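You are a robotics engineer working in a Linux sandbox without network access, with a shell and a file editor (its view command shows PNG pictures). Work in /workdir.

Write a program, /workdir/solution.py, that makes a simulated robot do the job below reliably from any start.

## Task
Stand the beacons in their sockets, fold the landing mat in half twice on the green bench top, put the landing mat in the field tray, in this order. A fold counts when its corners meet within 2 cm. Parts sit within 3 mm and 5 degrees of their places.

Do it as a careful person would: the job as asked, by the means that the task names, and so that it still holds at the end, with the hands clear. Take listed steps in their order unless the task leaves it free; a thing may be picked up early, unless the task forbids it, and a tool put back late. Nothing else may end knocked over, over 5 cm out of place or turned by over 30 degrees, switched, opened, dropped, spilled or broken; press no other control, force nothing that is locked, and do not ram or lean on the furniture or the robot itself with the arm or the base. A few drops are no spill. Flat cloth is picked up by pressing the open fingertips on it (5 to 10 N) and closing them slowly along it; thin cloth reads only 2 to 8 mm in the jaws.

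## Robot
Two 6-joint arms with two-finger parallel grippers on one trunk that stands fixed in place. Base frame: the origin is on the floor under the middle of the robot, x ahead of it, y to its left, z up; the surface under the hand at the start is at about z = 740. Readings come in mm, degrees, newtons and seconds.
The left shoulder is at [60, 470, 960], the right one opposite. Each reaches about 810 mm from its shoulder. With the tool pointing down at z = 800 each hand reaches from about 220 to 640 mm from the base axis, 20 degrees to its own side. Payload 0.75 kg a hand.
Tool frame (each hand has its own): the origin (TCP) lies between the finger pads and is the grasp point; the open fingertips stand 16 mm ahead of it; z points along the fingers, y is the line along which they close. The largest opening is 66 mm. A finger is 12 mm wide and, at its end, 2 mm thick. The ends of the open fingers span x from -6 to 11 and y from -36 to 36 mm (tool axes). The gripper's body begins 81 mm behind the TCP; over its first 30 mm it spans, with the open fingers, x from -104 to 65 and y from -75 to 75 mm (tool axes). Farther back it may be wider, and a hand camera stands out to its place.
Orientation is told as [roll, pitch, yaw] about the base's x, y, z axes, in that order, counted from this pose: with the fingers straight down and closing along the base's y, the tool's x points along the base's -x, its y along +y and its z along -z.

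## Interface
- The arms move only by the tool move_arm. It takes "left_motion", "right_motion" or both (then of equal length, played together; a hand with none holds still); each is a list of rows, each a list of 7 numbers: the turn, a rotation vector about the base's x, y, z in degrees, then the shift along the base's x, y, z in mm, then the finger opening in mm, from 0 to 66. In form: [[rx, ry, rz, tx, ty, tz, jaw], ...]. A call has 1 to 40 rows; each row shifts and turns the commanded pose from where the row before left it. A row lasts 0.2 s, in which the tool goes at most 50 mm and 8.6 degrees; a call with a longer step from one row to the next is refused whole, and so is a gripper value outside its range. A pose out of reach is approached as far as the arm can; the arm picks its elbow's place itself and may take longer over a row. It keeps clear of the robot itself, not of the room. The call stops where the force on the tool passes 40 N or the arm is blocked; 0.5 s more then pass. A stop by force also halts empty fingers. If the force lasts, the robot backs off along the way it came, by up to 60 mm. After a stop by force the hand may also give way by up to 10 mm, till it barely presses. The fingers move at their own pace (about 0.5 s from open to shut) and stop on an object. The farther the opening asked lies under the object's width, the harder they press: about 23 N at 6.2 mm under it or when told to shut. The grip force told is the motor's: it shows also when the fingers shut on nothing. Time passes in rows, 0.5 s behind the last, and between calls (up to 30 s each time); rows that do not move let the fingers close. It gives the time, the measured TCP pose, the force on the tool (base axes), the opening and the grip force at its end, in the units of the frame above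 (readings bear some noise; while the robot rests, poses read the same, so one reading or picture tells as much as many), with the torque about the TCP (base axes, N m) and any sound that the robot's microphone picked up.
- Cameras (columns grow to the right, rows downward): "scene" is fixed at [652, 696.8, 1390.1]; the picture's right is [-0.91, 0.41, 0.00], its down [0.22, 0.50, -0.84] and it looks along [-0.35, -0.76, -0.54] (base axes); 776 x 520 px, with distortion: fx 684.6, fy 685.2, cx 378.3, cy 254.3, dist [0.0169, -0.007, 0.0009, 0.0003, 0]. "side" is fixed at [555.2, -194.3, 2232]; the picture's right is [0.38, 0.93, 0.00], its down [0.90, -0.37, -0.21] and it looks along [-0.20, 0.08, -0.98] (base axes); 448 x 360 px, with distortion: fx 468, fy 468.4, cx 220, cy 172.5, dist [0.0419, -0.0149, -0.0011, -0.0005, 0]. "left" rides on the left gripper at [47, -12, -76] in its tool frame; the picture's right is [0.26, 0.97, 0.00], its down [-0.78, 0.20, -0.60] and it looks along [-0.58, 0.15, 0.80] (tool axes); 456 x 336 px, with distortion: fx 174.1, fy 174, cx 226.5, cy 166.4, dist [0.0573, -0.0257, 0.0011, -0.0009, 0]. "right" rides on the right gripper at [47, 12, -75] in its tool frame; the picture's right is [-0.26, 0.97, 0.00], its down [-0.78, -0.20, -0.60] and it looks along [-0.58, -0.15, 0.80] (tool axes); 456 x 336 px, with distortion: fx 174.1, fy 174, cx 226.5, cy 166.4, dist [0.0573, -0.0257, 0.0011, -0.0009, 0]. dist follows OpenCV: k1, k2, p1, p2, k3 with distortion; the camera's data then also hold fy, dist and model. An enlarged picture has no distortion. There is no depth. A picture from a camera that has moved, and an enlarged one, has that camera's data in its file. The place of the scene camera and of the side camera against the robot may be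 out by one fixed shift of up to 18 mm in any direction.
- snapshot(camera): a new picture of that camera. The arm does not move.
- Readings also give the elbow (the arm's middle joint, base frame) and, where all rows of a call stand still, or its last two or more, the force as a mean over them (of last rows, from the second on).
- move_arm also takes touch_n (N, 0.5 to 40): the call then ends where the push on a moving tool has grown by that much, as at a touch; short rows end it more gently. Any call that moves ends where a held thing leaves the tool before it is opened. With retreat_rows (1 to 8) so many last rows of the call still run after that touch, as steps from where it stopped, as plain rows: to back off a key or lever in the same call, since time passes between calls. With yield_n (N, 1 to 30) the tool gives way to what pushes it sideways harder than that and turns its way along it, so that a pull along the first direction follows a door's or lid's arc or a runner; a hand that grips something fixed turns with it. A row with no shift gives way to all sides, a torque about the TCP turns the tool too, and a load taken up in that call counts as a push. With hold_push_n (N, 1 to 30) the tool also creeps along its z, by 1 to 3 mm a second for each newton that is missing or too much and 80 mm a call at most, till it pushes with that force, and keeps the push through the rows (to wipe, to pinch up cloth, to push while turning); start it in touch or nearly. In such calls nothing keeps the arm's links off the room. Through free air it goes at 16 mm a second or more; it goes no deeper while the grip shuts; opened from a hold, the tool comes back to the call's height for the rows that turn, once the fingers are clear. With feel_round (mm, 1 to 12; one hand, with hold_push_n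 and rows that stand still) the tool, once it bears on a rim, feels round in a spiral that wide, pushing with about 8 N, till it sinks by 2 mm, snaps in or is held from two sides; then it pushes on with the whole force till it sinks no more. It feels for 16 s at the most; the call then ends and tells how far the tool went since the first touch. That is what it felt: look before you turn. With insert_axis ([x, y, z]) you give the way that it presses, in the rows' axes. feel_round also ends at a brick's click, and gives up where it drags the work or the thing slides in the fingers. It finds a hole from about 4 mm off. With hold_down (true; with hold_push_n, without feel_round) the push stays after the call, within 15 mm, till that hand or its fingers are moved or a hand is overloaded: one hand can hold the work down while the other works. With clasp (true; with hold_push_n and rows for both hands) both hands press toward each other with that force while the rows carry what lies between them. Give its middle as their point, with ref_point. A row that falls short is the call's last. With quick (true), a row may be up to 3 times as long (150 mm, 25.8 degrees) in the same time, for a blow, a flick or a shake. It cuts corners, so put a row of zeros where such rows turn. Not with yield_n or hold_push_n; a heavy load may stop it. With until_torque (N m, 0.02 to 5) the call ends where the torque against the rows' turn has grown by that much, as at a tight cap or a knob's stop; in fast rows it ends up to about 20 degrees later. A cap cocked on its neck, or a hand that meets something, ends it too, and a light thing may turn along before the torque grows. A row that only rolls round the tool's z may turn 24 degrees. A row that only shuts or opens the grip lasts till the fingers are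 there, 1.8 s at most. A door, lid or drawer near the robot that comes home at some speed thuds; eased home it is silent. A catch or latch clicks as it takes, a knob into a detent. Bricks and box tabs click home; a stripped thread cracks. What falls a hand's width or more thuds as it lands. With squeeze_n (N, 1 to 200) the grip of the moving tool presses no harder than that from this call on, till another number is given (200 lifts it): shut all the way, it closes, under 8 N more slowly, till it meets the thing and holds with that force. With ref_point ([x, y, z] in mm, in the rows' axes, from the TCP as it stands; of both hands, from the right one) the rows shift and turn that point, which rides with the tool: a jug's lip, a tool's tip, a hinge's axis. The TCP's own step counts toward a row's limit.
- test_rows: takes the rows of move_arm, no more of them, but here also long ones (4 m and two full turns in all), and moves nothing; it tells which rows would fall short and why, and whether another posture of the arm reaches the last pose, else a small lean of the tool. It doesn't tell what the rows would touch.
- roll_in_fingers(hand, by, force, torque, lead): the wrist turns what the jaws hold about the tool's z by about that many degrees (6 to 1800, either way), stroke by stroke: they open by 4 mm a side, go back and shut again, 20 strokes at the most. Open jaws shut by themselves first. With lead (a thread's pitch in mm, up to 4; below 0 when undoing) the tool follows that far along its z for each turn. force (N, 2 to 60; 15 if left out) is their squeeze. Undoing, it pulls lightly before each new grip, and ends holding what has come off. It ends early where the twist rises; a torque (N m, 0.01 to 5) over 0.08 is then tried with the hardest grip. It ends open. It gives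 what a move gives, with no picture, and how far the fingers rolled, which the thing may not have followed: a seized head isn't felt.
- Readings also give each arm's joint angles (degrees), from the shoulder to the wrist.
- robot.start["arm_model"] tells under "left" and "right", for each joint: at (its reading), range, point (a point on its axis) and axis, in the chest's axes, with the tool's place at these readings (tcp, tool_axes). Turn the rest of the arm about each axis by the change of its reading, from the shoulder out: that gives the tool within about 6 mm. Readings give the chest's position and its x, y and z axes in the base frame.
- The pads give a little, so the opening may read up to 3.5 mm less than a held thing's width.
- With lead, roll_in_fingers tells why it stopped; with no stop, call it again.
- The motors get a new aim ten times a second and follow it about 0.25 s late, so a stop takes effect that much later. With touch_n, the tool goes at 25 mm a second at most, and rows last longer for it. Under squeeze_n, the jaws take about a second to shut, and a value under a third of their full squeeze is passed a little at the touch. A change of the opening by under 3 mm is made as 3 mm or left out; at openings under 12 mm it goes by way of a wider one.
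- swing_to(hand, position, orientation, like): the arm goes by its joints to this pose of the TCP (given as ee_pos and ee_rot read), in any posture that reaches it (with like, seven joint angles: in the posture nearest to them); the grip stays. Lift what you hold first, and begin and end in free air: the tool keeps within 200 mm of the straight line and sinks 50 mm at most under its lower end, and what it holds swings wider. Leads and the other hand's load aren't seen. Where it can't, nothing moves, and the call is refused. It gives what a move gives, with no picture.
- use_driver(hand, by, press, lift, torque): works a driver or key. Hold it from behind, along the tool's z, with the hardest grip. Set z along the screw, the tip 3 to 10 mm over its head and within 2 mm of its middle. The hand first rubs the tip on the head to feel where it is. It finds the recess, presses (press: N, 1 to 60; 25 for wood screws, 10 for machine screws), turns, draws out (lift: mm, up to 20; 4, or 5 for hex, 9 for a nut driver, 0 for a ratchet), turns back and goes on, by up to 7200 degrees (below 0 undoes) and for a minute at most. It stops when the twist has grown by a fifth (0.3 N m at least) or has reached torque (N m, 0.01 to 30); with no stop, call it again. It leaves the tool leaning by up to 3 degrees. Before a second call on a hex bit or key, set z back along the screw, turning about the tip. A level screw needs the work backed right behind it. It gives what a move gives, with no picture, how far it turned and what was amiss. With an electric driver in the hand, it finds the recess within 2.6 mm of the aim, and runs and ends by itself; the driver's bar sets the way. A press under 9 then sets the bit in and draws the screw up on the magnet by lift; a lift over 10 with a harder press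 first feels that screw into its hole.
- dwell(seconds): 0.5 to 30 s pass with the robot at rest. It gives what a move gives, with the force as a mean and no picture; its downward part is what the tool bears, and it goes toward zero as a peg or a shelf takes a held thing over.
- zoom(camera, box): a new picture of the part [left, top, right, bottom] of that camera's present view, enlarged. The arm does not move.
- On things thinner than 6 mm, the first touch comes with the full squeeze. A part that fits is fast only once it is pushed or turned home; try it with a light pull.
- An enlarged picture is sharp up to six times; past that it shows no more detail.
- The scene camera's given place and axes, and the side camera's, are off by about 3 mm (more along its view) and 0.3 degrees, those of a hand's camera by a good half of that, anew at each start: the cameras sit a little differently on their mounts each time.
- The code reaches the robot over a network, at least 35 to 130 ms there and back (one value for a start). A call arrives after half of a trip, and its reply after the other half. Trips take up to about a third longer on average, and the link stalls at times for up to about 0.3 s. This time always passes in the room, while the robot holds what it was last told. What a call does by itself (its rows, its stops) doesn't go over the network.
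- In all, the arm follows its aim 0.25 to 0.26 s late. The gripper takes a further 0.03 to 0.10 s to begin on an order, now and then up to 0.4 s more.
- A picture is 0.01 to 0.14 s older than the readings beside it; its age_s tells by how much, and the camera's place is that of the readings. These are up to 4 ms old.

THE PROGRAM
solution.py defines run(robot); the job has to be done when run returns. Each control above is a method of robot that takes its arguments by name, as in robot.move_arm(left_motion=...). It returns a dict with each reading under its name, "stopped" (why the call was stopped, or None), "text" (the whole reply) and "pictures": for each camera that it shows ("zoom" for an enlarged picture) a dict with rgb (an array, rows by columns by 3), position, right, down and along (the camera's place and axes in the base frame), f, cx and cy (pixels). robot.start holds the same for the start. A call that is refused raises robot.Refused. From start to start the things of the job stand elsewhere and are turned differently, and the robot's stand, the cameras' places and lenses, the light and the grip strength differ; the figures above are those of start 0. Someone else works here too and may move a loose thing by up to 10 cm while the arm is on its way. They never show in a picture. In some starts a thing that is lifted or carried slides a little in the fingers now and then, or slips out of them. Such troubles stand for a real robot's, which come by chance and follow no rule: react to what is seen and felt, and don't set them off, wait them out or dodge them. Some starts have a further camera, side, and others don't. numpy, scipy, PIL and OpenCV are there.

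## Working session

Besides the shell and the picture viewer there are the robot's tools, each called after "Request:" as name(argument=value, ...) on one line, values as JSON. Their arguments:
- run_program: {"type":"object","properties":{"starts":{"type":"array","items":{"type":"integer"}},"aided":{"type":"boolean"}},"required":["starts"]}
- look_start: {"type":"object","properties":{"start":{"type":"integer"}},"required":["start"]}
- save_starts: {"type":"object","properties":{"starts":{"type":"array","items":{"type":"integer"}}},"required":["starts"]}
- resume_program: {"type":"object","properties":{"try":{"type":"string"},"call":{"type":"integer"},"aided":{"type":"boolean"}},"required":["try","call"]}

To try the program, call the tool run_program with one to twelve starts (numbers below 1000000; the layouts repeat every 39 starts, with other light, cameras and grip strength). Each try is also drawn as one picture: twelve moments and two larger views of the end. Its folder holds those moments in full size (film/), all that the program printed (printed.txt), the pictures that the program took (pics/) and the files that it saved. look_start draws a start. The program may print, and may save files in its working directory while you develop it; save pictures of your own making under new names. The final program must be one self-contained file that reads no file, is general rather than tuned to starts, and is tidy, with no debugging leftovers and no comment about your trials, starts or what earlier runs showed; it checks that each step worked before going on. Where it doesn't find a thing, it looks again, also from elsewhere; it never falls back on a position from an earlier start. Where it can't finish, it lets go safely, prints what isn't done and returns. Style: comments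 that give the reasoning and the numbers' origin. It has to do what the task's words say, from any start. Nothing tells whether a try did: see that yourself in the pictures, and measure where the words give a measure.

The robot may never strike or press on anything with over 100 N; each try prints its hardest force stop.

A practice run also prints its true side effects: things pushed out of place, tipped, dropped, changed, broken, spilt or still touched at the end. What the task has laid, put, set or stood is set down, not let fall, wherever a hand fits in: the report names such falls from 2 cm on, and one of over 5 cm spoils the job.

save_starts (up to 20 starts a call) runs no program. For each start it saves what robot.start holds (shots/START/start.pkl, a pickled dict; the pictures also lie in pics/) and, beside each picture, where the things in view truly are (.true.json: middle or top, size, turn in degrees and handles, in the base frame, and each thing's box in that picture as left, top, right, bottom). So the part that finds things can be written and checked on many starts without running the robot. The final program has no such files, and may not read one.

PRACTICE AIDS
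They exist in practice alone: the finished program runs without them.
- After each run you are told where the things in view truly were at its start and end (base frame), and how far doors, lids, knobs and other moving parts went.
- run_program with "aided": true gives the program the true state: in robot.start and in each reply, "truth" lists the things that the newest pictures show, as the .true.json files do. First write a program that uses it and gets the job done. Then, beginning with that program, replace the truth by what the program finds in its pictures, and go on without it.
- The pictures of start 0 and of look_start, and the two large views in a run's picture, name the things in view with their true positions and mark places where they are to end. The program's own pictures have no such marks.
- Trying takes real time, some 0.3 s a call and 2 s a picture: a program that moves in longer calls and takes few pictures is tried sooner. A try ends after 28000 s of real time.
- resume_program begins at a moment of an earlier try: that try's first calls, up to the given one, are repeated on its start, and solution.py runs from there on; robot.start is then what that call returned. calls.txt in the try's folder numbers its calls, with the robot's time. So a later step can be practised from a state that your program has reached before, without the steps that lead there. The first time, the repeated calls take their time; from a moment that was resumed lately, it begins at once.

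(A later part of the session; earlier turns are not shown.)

Request:
run_program(starts=[195,197,199,203,205,207,213,216,218,223,224,233], aided=true)

```text
start 195: the program ran to its end; ended at 289 s after 273 calls; force stops 0; side effects: none; picture: runs/045_start195/film.png
truly, at the start (base frame, mm): landing beacon middle [463.0, -194.0, 769.0], turned 178.0 degrees; landing beacon middle [345.0, -174.0, 769.0], turned -137.0 degrees; landing beacon middle [533.0, -145.0, 769.0], turned -57.0 degrees; landing mat middle [437.0, 200.0, 746.0], its own corners [[235.0, 317.0, 740.0], [302.0, -12.0, 751.0], [563.0, 222.0, 741.0], [589.0, 385.0, 740.0]], 82% lying open; green bench top top [548.0, -120.0, 740.0], turned -90.0 degrees; field tray top [426.0, -445.0, 744.0], turned -90.0 degrees; field tray middle [399.0, -445.0, 754.0], turned -90.0 degrees
truly, at the end (base frame, mm): landing beacon middle [278.0, -441.0, 773.0], turned -180.0 degrees; landing beacon middle [277.0, -514.0, 773.0], turned -137.0 degrees; landing beacon middle [280.0, -369.0, 773.0], turned -58.0 degrees; landing mat middle [404.0, -43.0, 754.0], its own corners [[338.0, -1.0, 753.0], [365.0, -4.0, 753.0], [433.0, -66.0, 740.0], [331.0, 12.0, 760.0]], 16% lying open; green bench top top [548.0, -120.0, 740.0], turned -90.0 degrees; field tray top [431.0, -443.0, 744.0], turned -91.0 degrees; field tray middle [404.0, -443.0, 754.0], turned -91.0 degrees
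Stopped, because lost layer
Not done: the second fold; putting the mat in the tray; seeing that the beacons still stand

start 197: the program ran to its end; ended at 301 s after 309 calls; force stops 0; side effects: none; picture: runs/045_start197/film.png
truly, at the start (base frame, mm): landing beacon middle [331.0, -243.0, 769.0], turned 90.0 degrees; landing beacon middle [415.0, -256.0, 769.0], turned 14.0 degrees; landing beacon middle [470.0, -159.0, 769.0], turned 15.0 degrees; landing mat middle [445.0, 72.0, 746.0], its own corners [[263.0, 219.0, 740.0], [279.0, -117.0, 753.0], [573.0, 75.0, 741.0], [623.0, 231.0, 740.0]], 80% lying open; green bench top top [548.0, -120.0, 740.0], turned -90.0 degrees; field tray top [426.0, -445.0, 744.0], turned -90.0 degrees; field tray middle [399.0, -445.0, 754.0], turned -90.0 degrees
truly, at the end (base frame, mm): landing beacon middle [273.0, -518.0, 773.0], turned 90.0 degrees; landing beacon middle [273.0, -445.0, 773.0], turned 15.0 degrees; landing beacon middle [274.0, -373.0, 773.0], turned 15.0 degrees; landing mat middle [412.0, -453.0, 750.0], its own corners [[351.0, -398.0, 744.0], [337.0, -400.0, 759.0], [361.0, -463.0, 758.0], [369.0, -391.0, 744.0]], 17% lying open; green bench top top [548.0, -120.0, 740.0], turned -90.0 degrees; field tray top [426.0, -445.0, 744.0], turned -90.0 degrees; field tray middle [399.0, -445.0, 754.0], turned -90.0 degrees
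Done: the beacons stand, and the folded mat lies in the tray.

start 199: the program ran to its end; ended at 168 s after 191 calls; force stops 0; side effects: none; picture: runs/045_start199/film.png
truly, at the start (base frame, mm): landing beacon middle [278.0, -213.0, 769.0], turned -107.0 degrees; landing beacon middle [379.0, -223.0, 769.0], turned 135.0 degrees; landing beacon middle [469.0, -201.0, 769.0], turned -175.0 degrees; landing mat middle [437.0, 97.0, 746.0], its own corners [[242.0, 228.0, 740.0], [289.0, -107.0, 751.0], [562.0, 111.0, 741.0], [599.0, 272.0, 740.0]], 82% lying open; green bench top top [548.0, -170.0, 740.0], turned -90.0 degrees; field tray top [426.0, -495.0, 744.0], turned -90.0 degrees; field tray middle [399.0, -495.0, 754.0], turned -90.0 degrees
truly, at the end (base frame, mm): landing beacon middle [274.0, -567.0, 773.0], turned -104.0 degrees; landing beacon middle [273.0, -495.0, 773.0], turned 136.0 degrees; landing beacon middle [274.0, -424.0, 773.0], turned -176.0 degrees; landing mat middle [437.0, 97.0, 746.0], its own corners [[242.0, 228.0, 740.0], [289.0, -107.0, 751.0], [562.0, 111.0, 741.0], [599.0, 272.0, 740.0]], 82% lying open; green bench top top [548.0, -170.0, 740.0], turned -90.0 degrees; field tray top [427.0, -495.0, 744.0], turned -90.0 degrees; field tray middle [400.0, -495.0, 754.0], turned -90.0 degrees
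Trying again: a hand did not get to the mat
Trying again: a hand did not get to the mat
Stopped, because a hand did not get to the mat
Not done: the first fold; the second fold; putting the mat in the tray; seeing that the beacons still stand

start 203: the program ran to its end; ended at 333 s after 327 calls; force stops 0; side effects: none; picture: runs/045_start203/film.png
truly, at the start (base frame, mm): landing beacon middle [452.0, -133.0, 769.0], turned 43.0 degrees; landing beacon middle [564.0, -270.0, 769.0], turned -85.0 degrees; landing beacon middle [298.0, -267.0, 769.0], turned 37.0 degrees; landing mat middle [443.0, 89.0, 746.0], its own corners [[257.0, 231.0, 740.0], [283.0, -105.0, 752.0], [570.0, 95.0, 741.0], [616.0, 253.0, 740.0]], 82% lying open; green bench top top [548.0, -120.0, 740.0], turned -90.0 degrees; field tray top [426.0, -445.0, 744.0], turned -90.0 degrees; field tray middle [399.0, -445.0, 754.0], turned -90.0 degrees
truly, at the end (base frame, mm): landing beacon middle [273.0, -373.0, 773.0], turned 44.0 degrees; landing beacon middle [274.0, -444.0, 773.0], turned -87.0 degrees; landing beacon middle [274.0, -517.0, 773.0], turned 38.0 degrees; landing mat middle [416.0, -451.0, 750.0], its own corners [[350.0, -392.0, 745.0], [371.0, -407.0, 762.0], [357.0, -397.0, 755.0], [367.0, -399.0, 744.0]], 17% lying open; green bench top top [548.0, -120.0, 740.0], turned -90.0 degrees; field tray top [426.0, -445.0, 744.0], turned -90.0 degrees; field tray middle [399.0, -445.0, 754.0], turned -90.0 degrees
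Trying again: the beacon is no longer where it stood
Done: the beacons stand, and the folded mat lies in the tray.

start 205: the program ran to its end; ended at 324 s after 313 calls; force stops 0; side effects: none; picture: runs/045_start205/film.png
truly, at the start (base frame, mm): landing beacon middle [255.0, -115.0, 769.0], turned 94.0 degrees; landing beacon middle [442.0, -183.0, 769.0], turned -176.0 degrees; landing beacon middle [318.0, -227.0, 769.0], turned -79.0 degrees; landing mat middle [477.0, 141.0, 746.0], its own corners [[345.0, 335.0, 740.0], [264.0, 8.0, 752.0], [601.0, 107.0, 741.0], [693.0, 244.0, 740.0]], 82% lying open; green bench top top [548.0, -120.0, 740.0], turned -90.0 degrees; field tray top [426.0, -445.0, 744.0], turned -90.0 degrees; field tray middle [399.0, -445.0, 754.0], turned -90.0 degrees
truly, at the end (base frame, mm): landing beacon middle [274.0, -373.0, 773.0], turned 95.0 degrees; landing beacon middle [274.0, -446.0, 773.0], turned -176.0 degrees; landing beacon middle [273.0, -517.0, 773.0], turned -78.0 degrees; landing mat middle [420.0, -454.0, 750.0], its own corners [[381.0, -392.0, 744.0], [357.0, -412.0, 756.0], [358.0, -406.0, 745.0], [379.0, -401.0, 744.0]], 17% lying open; green bench top top [548.0, -120.0, 740.0], turned -90.0 degrees; field tray top [426.0, -445.0, 744.0], turned -90.0 degrees; field tray middle [399.0, -445.0, 754.0], turned -90.0 degrees
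Done: the beacons stand, and the folded mat lies in the tray.

start 207: the program ran to its end; ended at 267 s after 265 calls; force stops 0; side effects: none; picture: runs/045_start207/film.png
truly, at the start (base frame, mm): landing beacon middle [507.0, -319.0, 769.0], turned 130.0 degrees; landing beacon middle [622.0, -275.0, 769.0], turned -75.0 degrees; landing beacon middle [505.0, -183.0, 769.0], turned 117.0 degrees; landing mat middle [377.0, 101.0, 746.0], its own corners [[201.0, 255.0, 740.0], [204.0, -82.0, 752.0], [505.0, 99.0, 741.0], [561.0, 255.0, 740.0]], 80% lying open; green bench top top [548.0, -170.0, 740.0], turned -90.0 degrees; field tray top [426.0, -495.0, 744.0], turned -90.0 degrees; field tray middle [399.0, -495.0, 754.0], turned -90.0 degrees
truly, at the end (base frame, mm): landing beacon middle [273.0, -565.0, 773.0], turned 130.0 degrees; landing beacon middle [273.0, -421.0, 773.0], turned -88.0 degrees; landing beacon middle [274.0, -493.0, 773.0], turned 117.0 degrees; landing mat middle [382.0, -22.0, 749.0], its own corners [[314.0, 14.0, 748.0], [344.0, 22.0, 746.0], [402.0, -69.0, 769.0], [325.0, 37.0, 740.0]], 17% lying open; green bench top top [548.0, -170.0, 740.0], turned -90.0 degrees; field tray top [426.0, -494.0, 744.0], turned -90.0 degrees; field tray middle [399.0, -494.0, 754.0], turned -90.0 degrees
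Stopped, because lost layer
Not done: the second fold; putting the mat in the tray; seeing that the beacons still stand

start 213: the program ran to its end; ended at 399 s after 372 calls; force stops 0; side effects: none; picture: runs/045_start213/film.png
truly, at the start (base frame, mm): landing beacon middle [400.0, -185.0, 769.0], turned 49.0 degrees; landing beacon middle [471.0, -207.0, 769.0], turned -140.0 degrees; landing beacon middle [638.0, -199.0, 769.0], turned 74.0 degrees; landing mat middle [429.0, 180.0, 746.0], its own corners [[315.0, 384.0, 740.0], [204.0, 67.0, 753.0], [548.0, 135.0, 741.0], [653.0, 262.0, 740.0]], 81% lying open; green bench top top [548.0, -120.0, 740.0], turned -90.0 degrees; field tray top [426.0, -445.0, 744.0], turned -90.0 degrees; field tray middle [399.0, -445.0, 754.0], turned -90.0 degrees
truly, at the end (base frame, mm): landing beacon middle [278.0, -520.0, 773.0], turned 47.0 degrees; landing beacon middle [277.0, -449.0, 773.0], turned -135.0 degrees; landing beacon middle [277.0, -376.0, 773.0], turned 59.0 degrees; landing mat middle [413.0, -462.0, 750.0], its own corners [[340.0, -409.0, 748.0], [347.0, -398.0, 744.0], [339.0, -425.0, 744.0], [366.0, -401.0, 745.0]], 17% lying open; green bench top top [548.0, -120.0, 740.0], turned -90.0 degrees; field tray top [430.0, -447.0, 744.0], turned -90.0 degrees; field tray middle [403.0, -448.0, 754.0], turned -90.0 degrees
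Done: the beacons stand, and the folded mat lies in the tray.

start 216: the program ran to its end; ended at 360 s after 340 calls; force stops 0; side effects: none; picture: runs/045_start216/film.png
truly, at the start (base frame, mm): landing beacon middle [500.0, -187.0, 769.0], turned 93.0 degrees; landing beacon middle [564.0, -182.0, 769.0], turned -140.0 degrees; landing beacon middle [487.0, -261.0, 769.0], turned -71.0 degrees; landing mat middle [423.0, 203.0, 746.0], its own corners [[257.0, 369.0, 740.0], [239.0, 32.0, 753.0], [551.0, 193.0, 741.0], [616.0, 344.0, 740.0]], 81% lying open; green bench top top [548.0, -120.0, 740.0], turned -90.0 degrees; field tray top [426.0, -445.0, 744.0], turned -90.0 degrees; field tray middle [399.0, -445.0, 754.0], turned -90.0 degrees
truly, at the end (base frame, mm): landing beacon middle [273.0, -445.0, 773.0], turned 94.0 degrees; landing beacon middle [273.0, -373.0, 773.0], turned -135.0 degrees; landing beacon middle [272.0, -517.0, 773.0], turned -106.0 degrees; landing mat middle [416.0, -454.0, 751.0], its own corners [[368.0, -401.0, 744.0], [366.0, -378.0, 763.0], [365.0, -422.0, 778.0], [376.0, -402.0, 744.0]], 16% lying open; green bench top top [548.0, -120.0, 740.0], turned -90.0 degrees; field tray top [425.0, -445.0, 744.0], turned -90.0 degrees; field tray middle [398.0, -445.0, 754.0], turned -90.0 degrees
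Done: the beacons stand, and the folded mat lies in the tray.

start 218: the program ran to its end; ended at 369 s after 347 calls; force stops 0; side effects: none; picture: runs/045_start218/film.png
truly, at the start (base frame, mm): landing beacon middle [296.0, -259.0, 769.0], turned -76.0 degrees; landing beacon middle [518.0, -220.0, 769.0], turned -179.0 degrees; landing beacon middle [343.0, -118.0, 769.0], turned -164.0 degrees; landing mat middle [433.0, 146.0, 746.0], its own corners [[212.0, 223.0, 740.0], [341.0, -88.0, 752.0], [551.0, 192.0, 741.0], [547.0, 355.0, 740.0]], 82% lying open; green bench top top [548.0, -120.0, 740.0], turned -90.0 degrees; field tray top [426.0, -445.0, 744.0], turned -90.0 degrees; field tray middle [399.0, -445.0, 754.0], turned -90.0 degrees
truly, at the end (base frame, mm): landing beacon middle [272.0, -509.0, 773.0], turned -78.0 degrees; landing beacon middle [273.0, -436.0, 773.0], turned -169.0 degrees; landing beacon middle [275.0, -366.0, 773.0], turned -165.0 degrees; landing mat middle [412.0, -438.0, 750.0], its own corners [[357.0, -385.0, 746.0], [343.0, -387.0, 762.0], [352.0, -397.0, 752.0], [377.0, -408.0, 749.0]], 14% lying open; green bench top top [548.0, -120.0, 740.0], turned -90.0 degrees; field tray top [426.0, -439.0, 744.0], turned -91.0 degrees; field tray middle [399.0, -439.0, 754.0], turned -91.0 degrees
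Trying again: the beacon is not in the fingers
Done: the beacons stand, and the folded mat lies in the tray.

start 223: the program ran to its end; ended at 287 s after 268 calls; force stops 0; side effects: none; picture: runs/045_start223/film.png
truly, at the start (base frame, mm): landing beacon middle [490.0, -182.0, 769.0], turned -99.0 degrees; landing beacon middle [465.0, -249.0, 769.0], turned 84.0 degrees; landing beacon middle [346.0, -250.0, 769.0], turned 37.0 degrees; landing mat middle [423.0, 162.0, 746.0], its own corners [[202.0, 240.0, 740.0], [329.0, -72.0, 752.0], [542.0, 207.0, 741.0], [537.0, 372.0, 740.0]], 82% lying open; green bench top top [548.0, -120.0, 740.0], turned -90.0 degrees; field tray top [426.0, -445.0, 744.0], turned -90.0 degrees; field tray middle [399.0, -445.0, 754.0], turned -90.0 degrees
truly, at the end (base frame, mm): landing beacon middle [273.0, -372.0, 773.0], turned -99.0 degrees; landing beacon middle [274.0, -444.0, 773.0], turned 54.0 degrees; landing beacon middle [273.0, -516.0, 773.0], turned 44.0 degrees; landing mat middle [404.0, -64.0, 750.0], its own corners [[332.0, -28.0, 744.0], [348.0, -12.0, 763.0], [409.0, -45.0, 748.0], [305.0, -67.0, 740.0]], 15% lying open; green bench top top [548.0, -120.0, 740.0], turned -90.0 degrees; field tray top [426.0, -445.0, 744.0], turned -90.0 degrees; field tray middle [399.0, -445.0, 754.0], turned -90.0 degrees
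Stopped, because lost layer
Not done: the second fold; putting the mat in the tray; seeing that the beacons still stand

start 224: the program ran to its end; ended at 248 s after 228 calls; force stops 0; side effects: none; picture: runs/045_start224/film.png
truly, at the start (base frame, mm): landing beacon middle [286.0, -241.0, 769.0], turned -70.0 degrees; landing beacon middle [449.0, -238.0, 769.0], turned 136.0 degrees; landing beacon middle [536.0, -140.0, 769.0], turned -163.0 degrees; landing mat middle [466.0, 183.0, 746.0], its own corners [[334.0, 375.0, 740.0], [253.0, 49.0, 753.0], [589.0, 150.0, 741.0], [682.0, 286.0, 740.0]], 81% lying open; green bench top top [548.0, -120.0, 740.0], turned -90.0 degrees; field tray top [426.0, -445.0, 744.0], turned -90.0 degrees; field tray middle [399.0, -445.0, 754.0], turned -90.0 degrees
truly, at the end (base frame, mm): landing beacon middle [274.0, -517.0, 773.0], turned -70.0 degrees; landing beacon middle [274.0, -445.0, 773.0], turned 137.0 degrees; landing beacon middle [274.0, -373.0, 773.0], turned -163.0 degrees; landing mat middle [376.0, -20.0, 749.0], its own corners [[287.0, 18.0, 741.0], [319.0, 44.0, 761.0], [363.0, -67.0, 755.0], [309.0, 37.0, 741.0]], 20% lying open; green bench top top [548.0, -120.0, 740.0], turned -90.0 degrees; field tray top [426.0, -445.0, 744.0], turned -90.0 degrees; field tray middle [399.0, -445.0, 754.0], turned -90.0 degrees
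Stopped, because lost layer
Not done: the second fold; putting the mat in the tray; seeing that the beacons still stand

start 233: the program ran to its end; ended at 365 s after 321 calls; force stops 0; side effects: none; picture: runs/045_start233/film.png
truly, at the start (base frame, mm): landing beacon middle [330.0, -351.0, 769.0], turned -96.0 degrees; landing beacon middle [505.0, -340.0, 769.0], turned -62.0 degrees; landing beacon middle [472.0, -124.0, 769.0], turned 8.0 degrees; landing mat middle [395.0, 24.0, 746.0], its own corners [[238.0, 198.0, 740.0], [202.0, -137.0, 752.0], [521.0, 8.0, 741.0], [595.0, 154.0, 740.0]], 81% lying open; green bench top top [548.0, -220.0, 740.0], turned -90.0 degrees; field tray top [426.0, -545.0, 744.0], turned -90.0 degrees; field tray middle [399.0, -545.0, 754.0], turned -90.0 degrees
truly, at the end (base frame, mm): landing beacon middle [273.0, -617.0, 773.0], turned -105.0 degrees; landing beacon middle [274.0, -544.0, 773.0], turned -62.0 degrees; landing beacon middle [273.0, -473.0, 773.0], turned 10.0 degrees; landing mat middle [391.0, 53.0, 745.0], its own corners [[329.0, 212.0, 755.0], [337.0, -130.0, 740.0], [334.0, -109.0, 740.0], [347.0, 225.0, 752.0]], 42% lying open; green bench top top [548.0, -220.0, 740.0], turned -90.0 degrees; field tray top [426.0, -544.0, 744.0], turned -90.0 degrees; field tray middle [399.0, -544.0, 754.0], turned -90.0 degrees
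Trying again: the beacon is not in the fingers
Trying again: the beacon is not in the fingers
Trying again: a hand did not get to the mat
Trying again: a hand did not get to the mat
Stopped, because a hand did not get to the mat
Not done: the second fold; putting the mat in the tray; seeing that the beacons still stand
```

```bash
cd /workdir; for s in 195 197 199 203 205 207 213 216 218 223 224 233; do echo "== $s"; grep -hE '^(HALF|FOLD1|F2 holds|  DOWN|  CLOSE|  SHUT|LIFT|DRAWN|F2=|LINE|L[123]=|IN=|TROUBLE|GAVE)' runs/045_start$s/log.txt | cut -c1-190; done
```

```text
== 195
HALF [[564, 257, 126], [560, -93, 133], [314, -94, 8], [366, 213, 0]] tips [[561, 248, 119], [559, -79, 128]] far 312 open 0.65
FOLD1 err [-14, -19, -3] [-9, 12, 1] open 0.36
F2 holds [[297, -99], [427, -106]] [20, -12] gap 21 spare [36, 41] stand 25
  DOWN [[74, 274, 12], [-22, -14, 1], [-14, -29, 0], [87, 289, 17]] tips [310, -78, 0] spread 334
  CLOSE again
  CLOSE again
  CLOSE again
  CLOSE again
  SHUT 39.6 [[7, 270, 16], [-11, -19, 6], [-2, -36, 0], [16, 285, 18]] tips [326, -111, 4] spread 322
LIFT [[331, 145, 13], [325, -113, 15], [335, -126, 1], [336, 159, 16]] tips [[327, -108, 17], [439, -73, 19]] far 285 open 0.28
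DRAWN [[342, 16, 13], [310, -194, 166], [424, -160, 57], [325, 31, 20]] tips [[312, -189, 167], [424, -138, 157]] far 218 open 0.19
F2= [[-29, 14, 13], [-2, 11, 13], [66, -51, 0], [-36, 27, 20]] at [375, -13] spread 130 flat 128 open 0.16
GAVE UP lost layer
== 197
HALF [[557, 255, 126], [558, -97, 122], [307, -107, 0], [300, 238, 2]] tips [[557, 248, 115], [560, -80, 128]] far 345 open 0.71
FOLD1 err [-15, -12, 6] [-9, -8, 0] open 0.43
F2 holds [[309, -116], [427, -109]] [36, 0] gap 35 spare [9, 69] stand 14
  DOWN [[-11, 316, 5], [-25, -29, 0], [-15, -21, 0], [5, 327, 0]] tips [313, -92, 0] spread 358
  SHUT 1.8 [[-35, 274, 5], [-29, -5, 4], [-13, -13, 0], [-15, 287, 0]] tips [318, -91, 1] spread 300
LIFT [[286, 183, 5], [290, -95, 16], [307, -105, 0], [308, 194, 1]] tips [[318, -89, 17], [424, -81, 18]] far 299 open 0.36
DRAWN [[282, 34, 3], [289, -192, 135], [384, -203, 87], [312, 55, 1]] tips [[319, -183, 135], [428, -160, 155]] far 280 open 0.3
F2= [[-18, 3, 1], [-16, 10, 11], [16, -39, 33], [19, 26, 0]] at [293, 22] spread 73 flat 65 open 0.2
LINE 15 14 jaws 65 lean 0 uv [[1, 13, 1], [4, 7, 11], [-53, 18, 33], [-8, -29, 0]]
L1= [[-15, 7, 0], [-15, 7, 23], [13, -39, 33], [18, 26, 0]] at [294, 21] spread 73 flat 65 open 0.19
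  DOWN [[-95, 99, 1], [-94, 100, 22], [-61, 42, 24], [-61, 119, 0]] tips [373, -71, -2] spread 81
  SHUT 2.1 [[-95, 73, 2], [-93, 74, 18], [-58, 9, 24], [-60, 94, 0]] tips [373, -68, -1] spread 89
IN= [[-3, 15, 4], [-17, 13, 18], [6, -49, 19], [14, 22, 4]] at [354, -417] spread 73 flat 71 open 0.17
LINE 19 14 jaws 65 lean 0 uv [[-7, 1, 4], [2, 12, 18], [-59, 39, 19], [-13, -16, 4]]
L2= [[-3, 15, 4], [-17, 13, 19], [6, -50, 18], [15, 22, 4]] at [354, -418] spread 74 flat 72 open 0.17
== 199
TROUBLE a hand did not get to the mat
TROUBLE a hand did not get to the mat
GAVE UP a hand did not get to the mat
== 203
TROUBLE the beacon is no longer where it stood
HALF [[560, 256, 119], [563, -93, 123], [318, -110, 0], [316, 234, 0]] tips [[561, 246, 115], [560, -79, 126]] far 343 open 0.67
FOLD1 err [-16, -5, 0] [9, -7, 0] open 0.44
F2 holds [[311, -126], [424, -139]] [40, 0] gap 40 spare [9, 90] stand 13
  DOWN [[2, 323, 0], [-19, -20, 0], [-31, -14, 0], [20, 328, 0]] tips [323, -109, 0] spread 350
  SHUT 1.8 [[-13, 288, 0], [-12, -16, 0], [-24, -2, 13], [6, 294, 0]] tips [328, -108, 1] spread 310
LIFT [[321, 176, 0], [316, -125, 22], [302, -112, 34], [337, 181, 0]] tips [[327, -110, 25], [425, -111, 19]] far 296 open 0.37
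DRAWN [[305, 55, 0], [315, -201, 136], [301, -192, 141], [326, 59, 0]] tips [[324, -181, 137], [422, -174, 149]] far 288 open 0.31
F2= [[-16, -1, 0], [11, -5, 18], [-5, 3, 4], [9, 2, 0]] at [314, 44] spread 33 flat 27 open 0.19
LINE 15 14 jaws 65 lean 0 uv [[16, 4, 0], [-5, -14, 18], [12, -7, 4], [2, -17, 0]]
L1= [[-10, 5, 0], [8, -7, 17], [-4, 4, 10], [6, -2, 0]] at [304, 38] spread 28 flat 22 open 0.19
  DOWN [[-80, 125, 0], [-61, 113, 14], [-74, 124, 10], [-63, 119, 0]] tips [374, -82, 1] spread 26
  SHUT 2.1 [[-72, 105, 2], [-57, 91, 15], [-70, 98, 16], [-60, 97, 0]] tips [373, -78, 1] spread 24
IN= [[-12, 6, 4], [11, -7, 18], [-3, 4, 16], [3, -3, 4]] at [365, -399] spread 30 flat 26 open 0.17
LINE 19 14 jaws 65 lean 0 uv [[13, 1, 4], [-12, -8, 18], [6, -5, 16], [-4, -5, 4]]
L2= [[-11, 7, 5], [10, -8, 22], [-4, 2, 15], [6, 0, 4]] at [360, -404] spread 31 flat 26 open 0.17
== 205
  CLOSE again
HALF [[560, 249, 129], [568, -103, 126], [319, -111, 11], [313, 229, 1]] tips [[560, 245, 118], [558, -79, 129]] far 339 open 0.7
FOLD1 err [-14, -12, 11] [-2, -2, -4] open 0.44
F2 holds [[338, -110], [455, -103]] [36, 0] gap 34 spare [2, 46] stand 41
  DOWN [[-39, 293, 13], [-24, -35, 0], [-20, -33, 4], [-25, 305, 0]] tips [343, -80, 0] spread 340
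  SHUT 1.9 [[-50, 262, 1], [-18, -20, 0], [-21, -2, 1], [-28, 274, 0]] tips [349, -81, 0] spread 294
LIFT [[302, 178, 0], [330, -99, 10], [328, -82, 18], [325, 191, 0]] tips [[349, -80, 17], [452, -74, 16]] far 273 open 0.37
DRAWN [[305, 14, 1], [338, -211, 157], [336, -191, 156], [323, 20, 0]] tips [[357, -186, 151], [464, -164, 154]] far 262 open 0.29
F2= [[-7, 6, 0], [-5, -12, 19], [-4, -3, 1], [15, 9, 0]] at [310, 6] spread 35 flat 29 open 0.2
LINE 15 14 jaws 65 lean 0 uv [[3, -1, 0], [-11, 13, 18], [-5, 4, 1], [-11, -18, 0]]
L1= [[-3, 9, 0], [-6, -16, 19], [-8, -8, 1], [18, 15, 0]] at [304, -2] spread 43 flat 39 open 0.2
  DOWN [[-91, 108, 0], [-92, 85, 21], [-97, 90, 0], [-70, 114, 0]] tips [393, -100, 2] spread 42
  SHUT 1.6 [[-73, 84, 1], [-87, 57, 18], [-89, 64, 1], [-65, 85, 0]] tips [392, -97, 2] spread 39
IN= [[17, 10, 4], [-14, -9, 17], [-8, -3, 5], [6, 1, 4]] at [372, -401] spread 39 flat 36 open 0.16
LINE 19 14 jaws 65 lean 0 uv [[-11, -20, 4], [-1, 15, 17], [-2, 7, 5], [-9, -6, 4]]
L2= [[12, 11, 4], [-12, -9, 15], [-11, -3, 6], [10, 2, 4]] at [368, -402] spread 33 flat 31 open 0.17
== 207
HALF [[561, 261, 121], [559, -92, 129], [301, -92, 0], [312, 221, 16]] tips [[557, 248, 119], [557, -81, 131]] far 313 open 0.66
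FOLD1 err [1, -15, 8] [7, -17, 0] open 0.4
F2 holds [[300, -107], [414, -106]] [28, -8] gap 21 spare [25, 55] stand 14
  DOWN [[24, 291, 8], [-15, -24, 4], [-33, -5, 0], [23, 304, 0]] tips [305, -84, 0] spread 331
  SHUT 1.8 [[11, 266, 8], [-5, 1, 1], [-22, -34, 11], [13, 283, 0]] tips [310, -84, 0] spread 319
LIFT [[327, 178, 8], [306, -80, 16], [294, -118, 6], [330, 194, 0]] tips [[310, -82, 16], [413, -75, 18]] far 314 open 0.35
DRAWN [[326, 28, 4], [303, -188, 144], [387, -239, 98], [333, 49, 7]] tips [[305, -188, 141], [413, -162, 155]] far 307 open 0.27
F2= [[-32, 13, 8], [-2, 21, 6], [56, -70, 29], [-21, 36, 0]] at [349, 2] spread 134 flat 131 open 0.17
GAVE UP lost layer
== 213
  CLOSE again
  CLOSE again
  CLOSE again
HALF [[559, 244, 129], [552, -97, 148], [300, -69, 11], [324, 238, 5]] tips [[560, 235, 116], [560, -72, 133]] far 307 open 0.69
FOLD1 err [-8, -6, 3] [-5, 5, 13] open 0.41
F2 holds [[315, -71], [440, -86]] [24, -8] gap 22 spare [49, 23] stand 34
  DOWN [[0, 292, 3], [-22, -17, 26], [-22, -31, 0], [5, 298, 0]] tips [321, -49, 0] spread 330
  SHUT 1.9 [[-6, 260, 3], [-9, 2, 26], [-19, -21, 3], [-1, 270, 0]] tips [325, -45, 0] spread 292
LIFT [[324, 214, 3], [315, -45, 47], [308, -69, 3], [330, 222, 0]] tips [[324, -45, 20], [437, -54, 19]] far 291 open 0.34
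DRAWN [[291, 14, 0], [310, -177, 188], [309, -208, 136], [318, 31, 6]] tips [[319, -188, 166], [432, -176, 159]] far 272 open 0.29
F2= [[-12, -4, 2], [1, 11, 0], [-6, -18, 4], [18, 10, 2]] at [300, 13] spread 37 flat 37 open 0.2
LINE 15 14 jaws 65 lean 0 uv [[9, 13, 2], [12, -7, 0], [-6, 17, 4], [0, -19, 2]]
L1= [[-8, -1, 5], [-4, 11, 0], [-6, -18, 2], [18, 9, 1]] at [299, 8] spread 37 flat 37 open 0.19
  DOWN [[-97, 106, 6], [-91, 117, 0], [-94, 86, 5], [-70, 116, 1]] tips [388, -99, 0] spread 39
  SHUT 2.1 [[-93, 87, 4], [-89, 97, 0], [-94, 64, 3], [-67, 95, 1]] tips [387, -96, 1] spread 41
IN= [[-7, -1, 7], [-2, 11, 4], [-10, -18, 5], [18, 8, 5]] at [348, -407] spread 38 flat 38 open 0.17
LINE 19 14 jaws 65 lean 0 uv [[6, 13, 7], [11, 2, 4], [-5, 26, 5], [-4, -11, 5]]
L2= [[-8, -1, 8], [-1, 10, 4], [-9, -17, 4], [18, 7, 5]] at [349, -407] spread 36 flat 36 open 0.17
== 216
HALF [[564, 259, 119], [562, -100, 123], [323, -99, 11], [327, 233, 19]] tips [[560, 244, 119], [559, -81, 130]] far 331 open 0.65
FOLD1 err [4, -9, -4] [0, -10, 0] open 0.4
F2 holds [[341, -104], [453, -99]] [40, 0] gap 38 spare [12, 44] stand 43
  DOWN [[-2, 298, 7], [-16, -42, 0], [-16, -33, 0], [-6, 310, 11]] tips [342, -73, 0] spread 352
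  CLOSE again
  CLOSE again
  CLOSE again
  CLOSE again
  SHUT 45.4 [[-6, 308, 6], [-13, -31, 0], [-13, -22, 0], [-11, 318, 11]] tips [345, -87, 0] spread 350
LIFT [[334, 200, 9], [337, -105, 13], [340, -96, 0], [332, 213, 6]] tips [[347, -89, 18], [455, -66, 22]] far 309 open 0.36
DRAWN [[333, 46, 3], [338, -206, 149], [420, -200, 72], [336, 70, 6]] tips [[350, -187, 149], [460, -149, 151]] far 290 open 0.29
F2= [[-9, -13, 6], [5, 9, 13], [10, 0, 33], [-6, 4, 4]] at [336, 49] spread 36 flat 26 open 0.2
LINE 15 14 jaws 65 lean -25 uv [[0, 16, 6], [6, -9, 13], [-5, -7, 33], [10, 2, 4]]
L1= [[9, -5, 0], [-11, 14, 18], [0, -10, 35], [3, 1, 1]] at [335, 59] spread 36 flat 27 open 0.18
  DOWN [[-70, 99, 0], [-85, 121, 16], [-74, 91, 35], [-71, 106, 1]] tips [411, -45, -2] spread 37
  SHUT 2.1 [[-66, 82, 2], [-82, 105, 15], [-71, 54, 34], [-67, 88, 2]] tips [410, -42, -1] spread 56
IN= [[-2, -1, 4], [-2, 24, 22], [-4, -22, 38], [7, -2, 4]] at [371, -408] spread 49 flat 46 open 0.16
LINE 19 14 jaws 65 lean 0 uv [[-8, 7, 4], [10, -10, 21], [-22, 23, 38], [-16, 1, 4]]
L2= [[-1, 0, 4], [-3, 23, 23], [-4, -21, 38], [7, -1, 4]] at [371, -408] spread 47 flat 44 open 0.16
== 218
TROUBLE the beacon is not in the fingers
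HALF [[559, 255, 120], [558, -99, 124], [319, -91, 11], [338, 208, 12]] tips [[560, 246, 117], [559, -83, 122]] far 299 open 0.63
FOLD1 err [-21, -11, -6] [-7, -7, 4] open 0.38
F2 holds [[311, -101], [422, -117]] [28, -8] gap 20 spare [32, 58] stand 25
  DOWN [[32, 274, 7], [-20, -31, 3], [-15, -20, 0], [53, 284, 12]] tips [311, -77, 0] spread 324
  SHUT 2.2 [[18, 249, 5], [-11, -15, 1], [-10, 0, 0], [42, 254, 12]] tips [312, -76, 0] spread 274
LIFT [[332, 169, 5], [304, -90, 13], [301, -75, 18], [358, 171, 12]] tips [[312, -74, 17], [425, -86, 17]] far 252 open 0.31
DRAWN [[293, 4, 4], [294, -206, 142], [289, -190, 146], [320, 1, 11]] tips [[300, -186, 148], [414, -179, 155]] far 236 open 0.24
F2= [[-11, 7, 8], [-5, -11, 23], [-2, 4, 12], [18, 0, 9]] at [303, -10] spread 31 flat 31 open 0.17
LINE 15 14 jaws 65 lean 0 uv [[16, 18, 8], [-3, 23, 23], [8, 12, 12], [-8, -2, 9]]
L1= [[-2, 1, 6], [-14, 13, 19], [-7, -3, 16], [24, -12, 7]] at [298, -2] spread 47 flat 45 open 0.16
  DOWN [[-73, 105, 4], [-84, 116, 19], [-76, 100, 16], [-45, 92, 7]] tips [368, -104, 2] spread 47
  SHUT 2.2 [[-76, 85, 4], [-86, 91, 14], [-78, 74, 14], [-47, 72, 6]] tips [368, -101, 3] spread 44
IN= [[7, 15, 4], [-16, 6, 17], [-9, -4, 13], [18, -16, 9]] at [365, -395] spread 42 flat 41 open 0.14
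LINE 19 14 jaws 65 lean 0 uv [[7, -13, 4], [13, 11, 17], [1, 11, 13], [-25, -4, 9]]
L2= [[-1, 10, 6], [-14, 7, 22], [-5, -3, 12], [20, -14, 9]] at [360, -399] spread 42 flat 39 open 0.14
== 223
HALF [[563, 249, 121], [562, -99, 125], [403, -57, 11], [317, 232, 0]] tips [[560, 252, 120], [558, -83, 127]] far 301 open 0.6
FOLD1 err [10, -19, 4] [-67, 18, -7] open 0.38
F2 holds [[345, -44], [446, -62]] [36, 0] gap 23 spare [68, 22] stand 50
  DOWN [[-4, 248, 5], [-17, -25, 10], [46, -41, 9], [-22, 260, 0]] tips [347, -23, 0] spread 308
  CLOSE again
  CLOSE again
  CLOSE again
  CLOSE again
  SHUT 30.9 [[-58, 231, 3], [-20, -15, 19], [40, -27, 6], [-81, 225, 0]] tips [369, -49, 2] spread 279
LIFT [[314, 173, 3], [346, -51, 32], [410, -65, 21], [289, 158, 0]] tips [[370, -50, 19], [448, -37, 22]] far 254 open 0.29
DRAWN [[324, -16, 2], [347, -179, 164], [411, -194, 155], [298, -49, 0]] tips [[370, -181, 147], [449, -157, 155]] far 240 open 0.21
F2= [[-16, 10, 4], [0, 26, 23], [60, -7, 8], [-44, -29, 0]] at [345, -42] spread 107 flat 106 open 0.15
GAVE UP lost layer
== 224
  CLOSE again
  CLOSE again
HALF [[562, 250, 122], [561, -85, 131], [314, -107, 11], [317, 220, 17]] tips [[560, 238, 119], [561, -70, 133]] far 326 open 0.67
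FOLD1 err [-9, -19, 2] [7, 16, 0] open 0.43
F2 holds [[325, -106], [444, -107]] [28, 4] gap 20 spare [15, 65] stand 39
  DOWN [[-6, 300, 4], [-15, -12, 1], [-24, -27, 0], [6, 317, 0]] tips [326, -85, 0] spread 345
  SHUT 1.8 [[-24, 263, 1], [-13, -10, 2], [-21, -7, 0], [-15, 280, 0]] tips [331, -86, 1] spread 290
LIFT [[308, 175, 1], [318, -99, 21], [313, -95, 0], [319, 192, 0]] tips [[330, -88, 21], [445, -79, 19]] far 286 open 0.37
DRAWN [[294, 11, 2], [319, -200, 146], [393, -208, 65], [313, 36, 1]] tips [[330, -186, 138], [446, -163, 154]] far 265 open 0.3
F2= [[-33, 10, 1], [-1, 36, 21], [44, -75, 15], [-11, 29, 1]] at [321, -1] spread 120 flat 120 open 0.2
GAVE UP lost layer
== 233
TROUBLE the beacon is not in the fingers
TROUBLE the beacon is not in the fingers
HALF [[564, 251, 126], [568, -107, 121], [328, -105, 0], [331, 226, 8]] tips [[558, 246, 117], [562, -81, 126]] far 330 open 0.63
FOLD1 err [-17, -13, 2] [-2, -20, 0] open 0.43
F2 holds [[353, -119], [464, -109]] [40, 0] gap 38 spare [-7, 43] stand 54
TROUBLE a hand did not get to the mat
F2 holds [[354, -121], [465, -101]] [40, 0] gap 38 spare [-10, 38] stand 54
TROUBLE a hand did not get to the mat
F2 holds [[358, -120], [464, -93]] [40, 0] gap 35 spare [-11, 33] stand 54
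GAVE UP a hand did not get to the mat
```

```bash
cd /workdir && for s in 195 216; do echo == $s; grep -v 'fit d\|TRUE' runs/045_start$s/log.txt | awk '/^  DOWN/{f=1} f{print} /^LIFT/{exit}' | sed 's/left joints allow.*-2[0-9]0.0\] \///; s/the commanded pose is now the measured one//g' | cut -c1-260; done; echo == 199;  grep -v 'TRUE' runs/045_start199/log.txt | awk '/^mat/{n++} n>=2{print} /^TROUBLE/{exit}' | sed 's/left joints allow.*-2[0-9]0.0\] \///' | cut -c1-300
```

```text
== 195
  DOWN [[74, 274, 12], [-22, -14, 1], [-14, -29, 0], [87, 289, 17]] tips [310, -78, 0] spread 334
  TEXT 30 rows:  stopped in row 10 (right hand): the held thing left the tool; 
 232 t=241 l [306.7,-76.4,755.5] [-0.6,-20.6,-16.9] F[0,0,2] o50.4 g0 | r [436.6,-80.1,755.4] [0.5,11.7,-16.8] F[2,1,2] o48.4 g0 hold_push_n stopped in row 10 (right hand): the held thing left the tool;  
  CLOSE again
 233 t=247 l [309.2,-83.6,756.2] [-2.1,-22.0,-16.8] F[-4,10,10] o50.4 g0 | r [437.2,-79.3,755.4] [0.8,11.6,-17.0] F[-6,-5,11] o47.3 g3 hold_push_n hold_down  
  TEXT 30 rows:  stopped in row 2 (right hand): the held thing left the tool; 
 234 t=248 l [309.3,-83.6,756.5] [-2.0,-22.1,-16.9] F[-1,4,2] o47.6 g0 | r [438.2,-77.2,755.6] [1.3,11.5,-17.2] F[0,2,-1] o44.7 g0 hold_push_n stopped in row 2 (right hand): the held thing left the tool;  
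  CLOSE again
  TEXT 13 rows:  stopped in row 5 (right hand): the held thing left the tool; 
 235 t=251 l [312.0,-88.6,756.7] [-3.1,-23.3,-17.0] F[-1,6,2] o46.8 g0 | r [438.7,-76.8,755.7] [1.4,11.5,-17.6] F[-1,-1,0] o45.0 g0 hold_push_n hold_down stopped in row 5 (right hand): the held thing left the tool;  
 236 t=254 l [314.2,-93.9,757.1] [-4.5,-24.2,-16.8] F[-4,8,11] o47.1 g0 | r [439.2,-76.8,755.6] [1.5,11.4,-17.8] F[-6,-5,12] o44.7 g2 hold_push_n hold_down  
  TEXT 30 rows:  stopped in row 2 (right hand): the held thing left the tool; 
 237 t=255 l [315.2,-94.1,757.1] [-4.4,-24.5,-16.8] F[-1,4,1] o42.1 g0 | r [439.2,-77.6,755.4] [1.3,11.6,-18.0] F[0,0,3] o40.9 g2 hold_push_n stopped in row 2 (right hand): the held thing left the tool;  
  CLOSE again
 238 t=258 l [317.3,-100.0,757.5] [-5.7,-25.6,-16.8] F[-4,4,11] o42.4 g1 | r [440.3,-76.1,755.6] [1.9,11.4,-18.0] F[-2,-3,13] o40.4 g3 hold_push_n hold_down  
  TEXT 30 rows:  stopped in row 1 (right hand): the held thing left the tool; 
 239 t=259 l [317.7,-101.7,757.7] [-6.3,-25.8,-16.6] F[0,-3,3] o39.0 g0 | r [440.2,-77.2,755.4] [1.6,11.6,-18.2] F[1,0,2] o36.0 g1 hold_push_n stopped in row 1 (right hand): the held thing left the tool;  
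  CLOSE again
 240 t=263 l [320.0,-106.6,758.0] [-7.6,-26.8,-16.3] F[-3,9,11] o39.6 g0 | r [441.3,-76.1,755.4] [2.1,11.5,-18.4] F[-2,-3,11] o36.9 g4 hold_push_n hold_down  
  SHUT 39.6 [[7, 270, 16], [-11, -19, 6], [-2, -36, 0], [16, 285, 18]] tips [326, -111, 4] spread 322
  TEXT 2 rows:  stopped in row 1 (right hand): the held thing left the tool; 
 242 t=265 l [322.1,-105.5,756.1] [-7.4,-26.8,-16.4] F[-2,5,0] o3.6 g0 | r [441.4,-76.3,754.9] [2.1,11.5,-18.2] F[0,1,2] o3.3 g0  stopped in row 1 (right hand): the held thing left the tool;  
 243 t=266 l [320.4,-102.0,756.1] [-6.3,-26.0,-16.7] F[2,-6,-3] o1.6 g21 | r [436.3,-80.2,756.7] [0.4,12.5,-18.1] F[-1,1,-5] o1.9 g21   
 244 t=267 l [321.2,-104.6,771.4] [-6.7,-26.4,-16.9] F[2,-8,-4] o1.6 g21 | r [442.0,-74.7,774.7] [2.1,11.6,-18.3] F[0,0,-4] o1.9 g21   
PINCH [('left', 1.6, 21.1, 52, [327, -108, 757]), ('right', 1.9, 21.1, -8, [439, -73, 759])]
LIFT [[331, 145, 13], [325, -113, 15], [335, -126, 1], [336, 159, 16]] tips [[327, -108, 17], [439, -73, 19]] far 285 open 0.28
== 216
  DOWN [[-2, 298, 7], [-16, -42, 0], [-16, -33, 0], [-6, 310, 11]] tips [342, -73, 0] spread 352
  TEXT 30 rows:  stopped in row 4 (left hand): the held thing left the tool; 
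 211 t=218 l [331.1,-73.2,752.6] [0.4,-40.9,-0.5] F[-1,8,2] o57.4 g0 | r [448.2,-74.3,755.8] [0.9,-0.6,-0.5] F[1,1,4] o58.5 g0 hold_push_n stopped in row 4 (left hand): the held thing left the tool;  
  CLOSE again
 212 t=221 l [331.9,-76.5,752.0] [-0.5,-41.9,0.1] F[-6,9,12] o57.3 g3 | r [449.4,-73.4,756.0] [1.3,-0.8,-0.8] F[-8,-9,11] o59.5 g4 hold_push_n hold_down  
  TEXT 30 rows:  stopped in row 1 (left hand): the held thing left the tool; 
 213 t=222 l [331.9,-76.6,752.4] [-0.1,-41.8,-0.4] F[-2,7,1] o54.3 g2 | r [449.4,-73.8,756.1] [1.2,-0.8,-0.8] F[1,1,3] o54.0 g1 hold_push_n stopped in row 1 (left hand): the held thing left the tool;  
  CLOSE again
 214 t=225 l [332.4,-81.1,752.3] [-1.4,-42.5,0.1] F[-4,8,12] o55.5 g3 | r [450.3,-72.7,756.1] [1.5,-1.1,-1.0] F[-7,-7,10] o54.4 g3 hold_push_n hold_down  
  TEXT 30 rows:  stopped in row 2 (right hand): the held thing left the tool; 
 215 t=226 l [332.5,-80.2,752.7] [-0.8,-42.4,-0.2] F[-3,10,2] o49.9 g0 | r [450.3,-72.4,756.3] [1.5,-1.1,-0.9] F[2,3,3] o51.8 g0 hold_push_n stopped in row 2 (right hand): the held thing left the tool;  
  CLOSE again
 216 t=230 l [333.1,-82.9,752.0] [-1.2,-43.2,-0.1] F[-5,11,12] o49.6 g3 | r [450.9,-71.7,756.0] [1.7,-1.3,-1.1] F[0,1,12] o52.5 g3 hold_push_n hold_down  
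  TEXT 30 rows:  stopped in row 1 (right hand): the held thing left the tool; 
 217 t=230 l [333.1,-83.2,752.7] [-1.1,-43.2,-0.2] F[-2,10,1] o45.6 g0 | r [451.1,-71.7,756.1] [1.7,-1.4,-1.2] F[1,1,3] o46.6 g1 hold_push_n stopped in row 1 (right hand): the held thing left the tool;  
  CLOSE again
 218 t=234 l [333.8,-86.2,752.0] [-2.1,-44.1,0.4] F[-4,10,12] o45.4 g4 | r [451.9,-69.9,756.0] [2.2,-1.7,-1.2] F[-2,-3,11] o46.0 g3 hold_push_n hold_down  
  SHUT 45.4 [[-6, 308, 6], [-13, -31, 0], [-13, -22, 0], [-11, 318, 11]] tips [345, -87, 0] spread 350
 220 t=237 l [334.9,-89.2,752.1] [-3.1,-44.3,0.8] F[0,-6,8] o1.9 g20 | r [453.2,-68.6,756.4] [2.5,-2.0,-1.2] F[0,1,6] o1.6 g20   
 221 t=238 l [333.3,-84.4,752.4] [-1.4,-43.8,-0.7] F[1,-7,2] o1.9 g20 | r [449.7,-72.8,756.6] [1.3,-1.0,-1.2] F[5,6,-2] o1.6 g20   
 222 t=239 l [332.8,-82.4,754.8] [-0.8,-43.3,-0.5] F[1,-2,-5] o1.9 g20 | r [449.9,-71.8,765.2] [1.3,-0.9,-1.2] F[0,0,-5] o1.6 g20   
 223 t=240 l [335.6,-88.8,769.4] [-2.3,-44.0,0.8] F[1,1,-5] o1.9 g20 | r [454.7,-66.9,778.0] [2.8,-2.2,-1.3] F[6,7,-4] o1.6 g21   
PINCH [('left', 1.9, 20.4, 31, [347, -89, 758]), ('right', 1.6, 20.6, -7, [455, -66, 762])]
LIFT [[334, 200, 9], [337, -105, 13], [340, -96, 0], [332, 213, 6]] tips [[347, -89, 18], [455, -66, 22]] far 309 open 0.36
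== 199
mat [[627, 56], [596, 277], [247, 229], [294, -100]] area 0.78 True
  TEXT 14 rows: left hand out of reach, approached as far as the arm can: row 1 (row 1: joint 3, 5 at its end (1 is at the shoulder); short by 20.0 mm and 6.0 degrees) / left joints allow a turn about the tool's z of: [230.0, -120.0] / right joints allow a turn about the tool's z of: [210.0, -130.0]
 137 t=126 l [357.4,32.8,1025.2] [3.2,2.6,0.1] F[-5,6,-4] o56.2 g0 | r [245.5,-585.1,1036.6] [1.4,-0.9,7.4] F[5,-5,3] o48.0 g0 squeeze_n  
  fit d33 left [-0.9,2.4,-6.8] [2,10,3] sd[0.3,0.3,0.3,2,1,2] 227/297
  corner d34 [247, 231] was [247, 229]
  fit d35 right [2.8,-1.0,0.8] [1,5,-1] sd[0.6,0.5,0.2,3,3,2] 123/214
  TEXT 14 rows: left hand out of reach, approached as far as the arm can: row 1 (row 1: joint 3, 5 at its end (1 is at the shoulder); short by 21.0 mm and 5.0 degrees) / left joints allow a turn about the tool's z of: [230.0, -120.0] / right joints allow a turn about the tool's z of: [210.0, -130.0]
 140 t=127 l [359.1,42.5,1027.9] [2.3,5.0,-6.7] F[-5,8,-5] o56.2 g0 | r [250.7,-544.6,1020.0] [3.4,-3.2,15.0] F[6,-3,2] o48.0 g0   
  fit d36 left [-0.1,0.1,-0.0] [0,1,1] sd[0.2,0.3,0.2,2,1,2] 228/298
  edge d37 off -2.0
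  fit d38 right [-0.7,0.2,-0.0] [-1,1,0] sd[0.3,0.5,0.2,2,2,2] 121/237
  edge d39 off -0.5
  TEXT 14 rows: left hand out of reach, approached as far as the arm can: row 1 (row 1: joint 3, 5 at its end (1 is at the shoulder); short by 21.0 mm and 5.0 degrees) / left joints allow a turn about the tool's z of: [230.0, -120.0] / right joints allow a turn about the tool's z of: [210.0, -130.0]
 143 t=128 l [359.5,43.1,1028.5] [2.2,5.1,-6.8] F[-4,6,-4] o56.2 g0 | r [253.0,-511.4,1004.2] [2.2,-3.2,21.6] F[6,-3,2] o48.0 g0   
  TEXT 13 rows: left hand out of reach, approached as far as the arm can: row 1 (row 1: joint 3, 5 at its end (1 is at the shoulder); short by 25.0 mm and 6.0 degrees) / left joints allow a turn about the tool's z of: [230.0, -120.0] / right joints allow a turn about the tool's z of: [200.0, -140.0]
 144 t=129 l [359.5,43.1,1028.5] [2.2,5.1,-6.8] F[-4,6,-4] o56.2 g0 | r [257.5,-477.3,987.3] [1.3,-3.8,28.3] F[4,0,2] o48.0 g0   
  TEXT 12 rows: left hand out of reach, approached as far as the arm can: row 1 (row 1: joint 3, 5 at its end (1 is at the shoulder); short by 26.0 mm and 6.0 degrees) / left joints allow a turn about the tool's z of: [230.0, -120.0] / right joints allow a turn about the tool's z of: [200.0, -140.0]
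 145 t=130 l [359.6,43.1,1028.5] [2.2,5.1,-6.8] F[-4,5,-4] o56.2 g0 | r [262.2,-445.6,972.3] [0.0,-4.9,34.8] F[0,-1,3] o48.0 g0   
  TEXT 11 rows: left hand out of reach, approached as far as the arm can: row 1 (row 1: joint 3, 5 at its end (1 is at the shoulder); short by 31.0 mm and 7.0 degrees) / left joints allow a turn about the tool's z of: [230.0, -120.0] / right joints allow a turn about the tool's z of: [200.0, -150.0]
 146 t=131 l [359.6,43.1,1028.5] [2.2,5.1,-6.8] F[-3,4,-3] o56.2 g0 | r [265.3,-412.6,953.1] [-0.5,-4.9,41.6] F[0,-2,4] o48.0 g0   
TROUBLE a hand did not get to the mat
```

```bash
cd /workdir && grep -h 'left the tool' runs/04[2-5]_start*/log.txt | grep -v TEXT | sed 's/.*g[0-9]* \([a-z_ ]*\)stopped in row \([0-9]*\) (\(.*\) hand).*/\1 | \3/' | sort | uniq -c | sort -rn | head; for r in 043 044; do for f in runs/${r}_start*/log.txt; do grep -n 'TEXT 30 rows.*left the tool' $f | sed "s#^\([0-9]*\):.*stopped in#$f \1#" | cut -c1-90; done; done
```

```text
     28 hold_push_n  | right
      9 hold_push_n  | left
      7 hold_push_n hold_down  | right
      5   | right
      3 hold_push_n hold_down  | left
runs/043_start16/log.txt 259 row 11 (right hand): the held thing left the tool; the comman
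runs/043_start3/log.txt 231 row 6 (right hand): the held thing left the tool; the commande
runs/044_start11/log.txt 301 row 6 (right hand): the held thing left the tool; the command
runs/044_start3/log.txt 216 row 8 (right hand): the held thing left the tool; the commande
runs/044_start3/log.txt 315 row 12 (right hand): the held thing left the tool; the command
runs/044_start33/log.txt 312 row 11 (right hand): the held thing left the tool; the comman
runs/044_start6/log.txt 227 row 26 (left hand): the held thing left the tool; the commande
```

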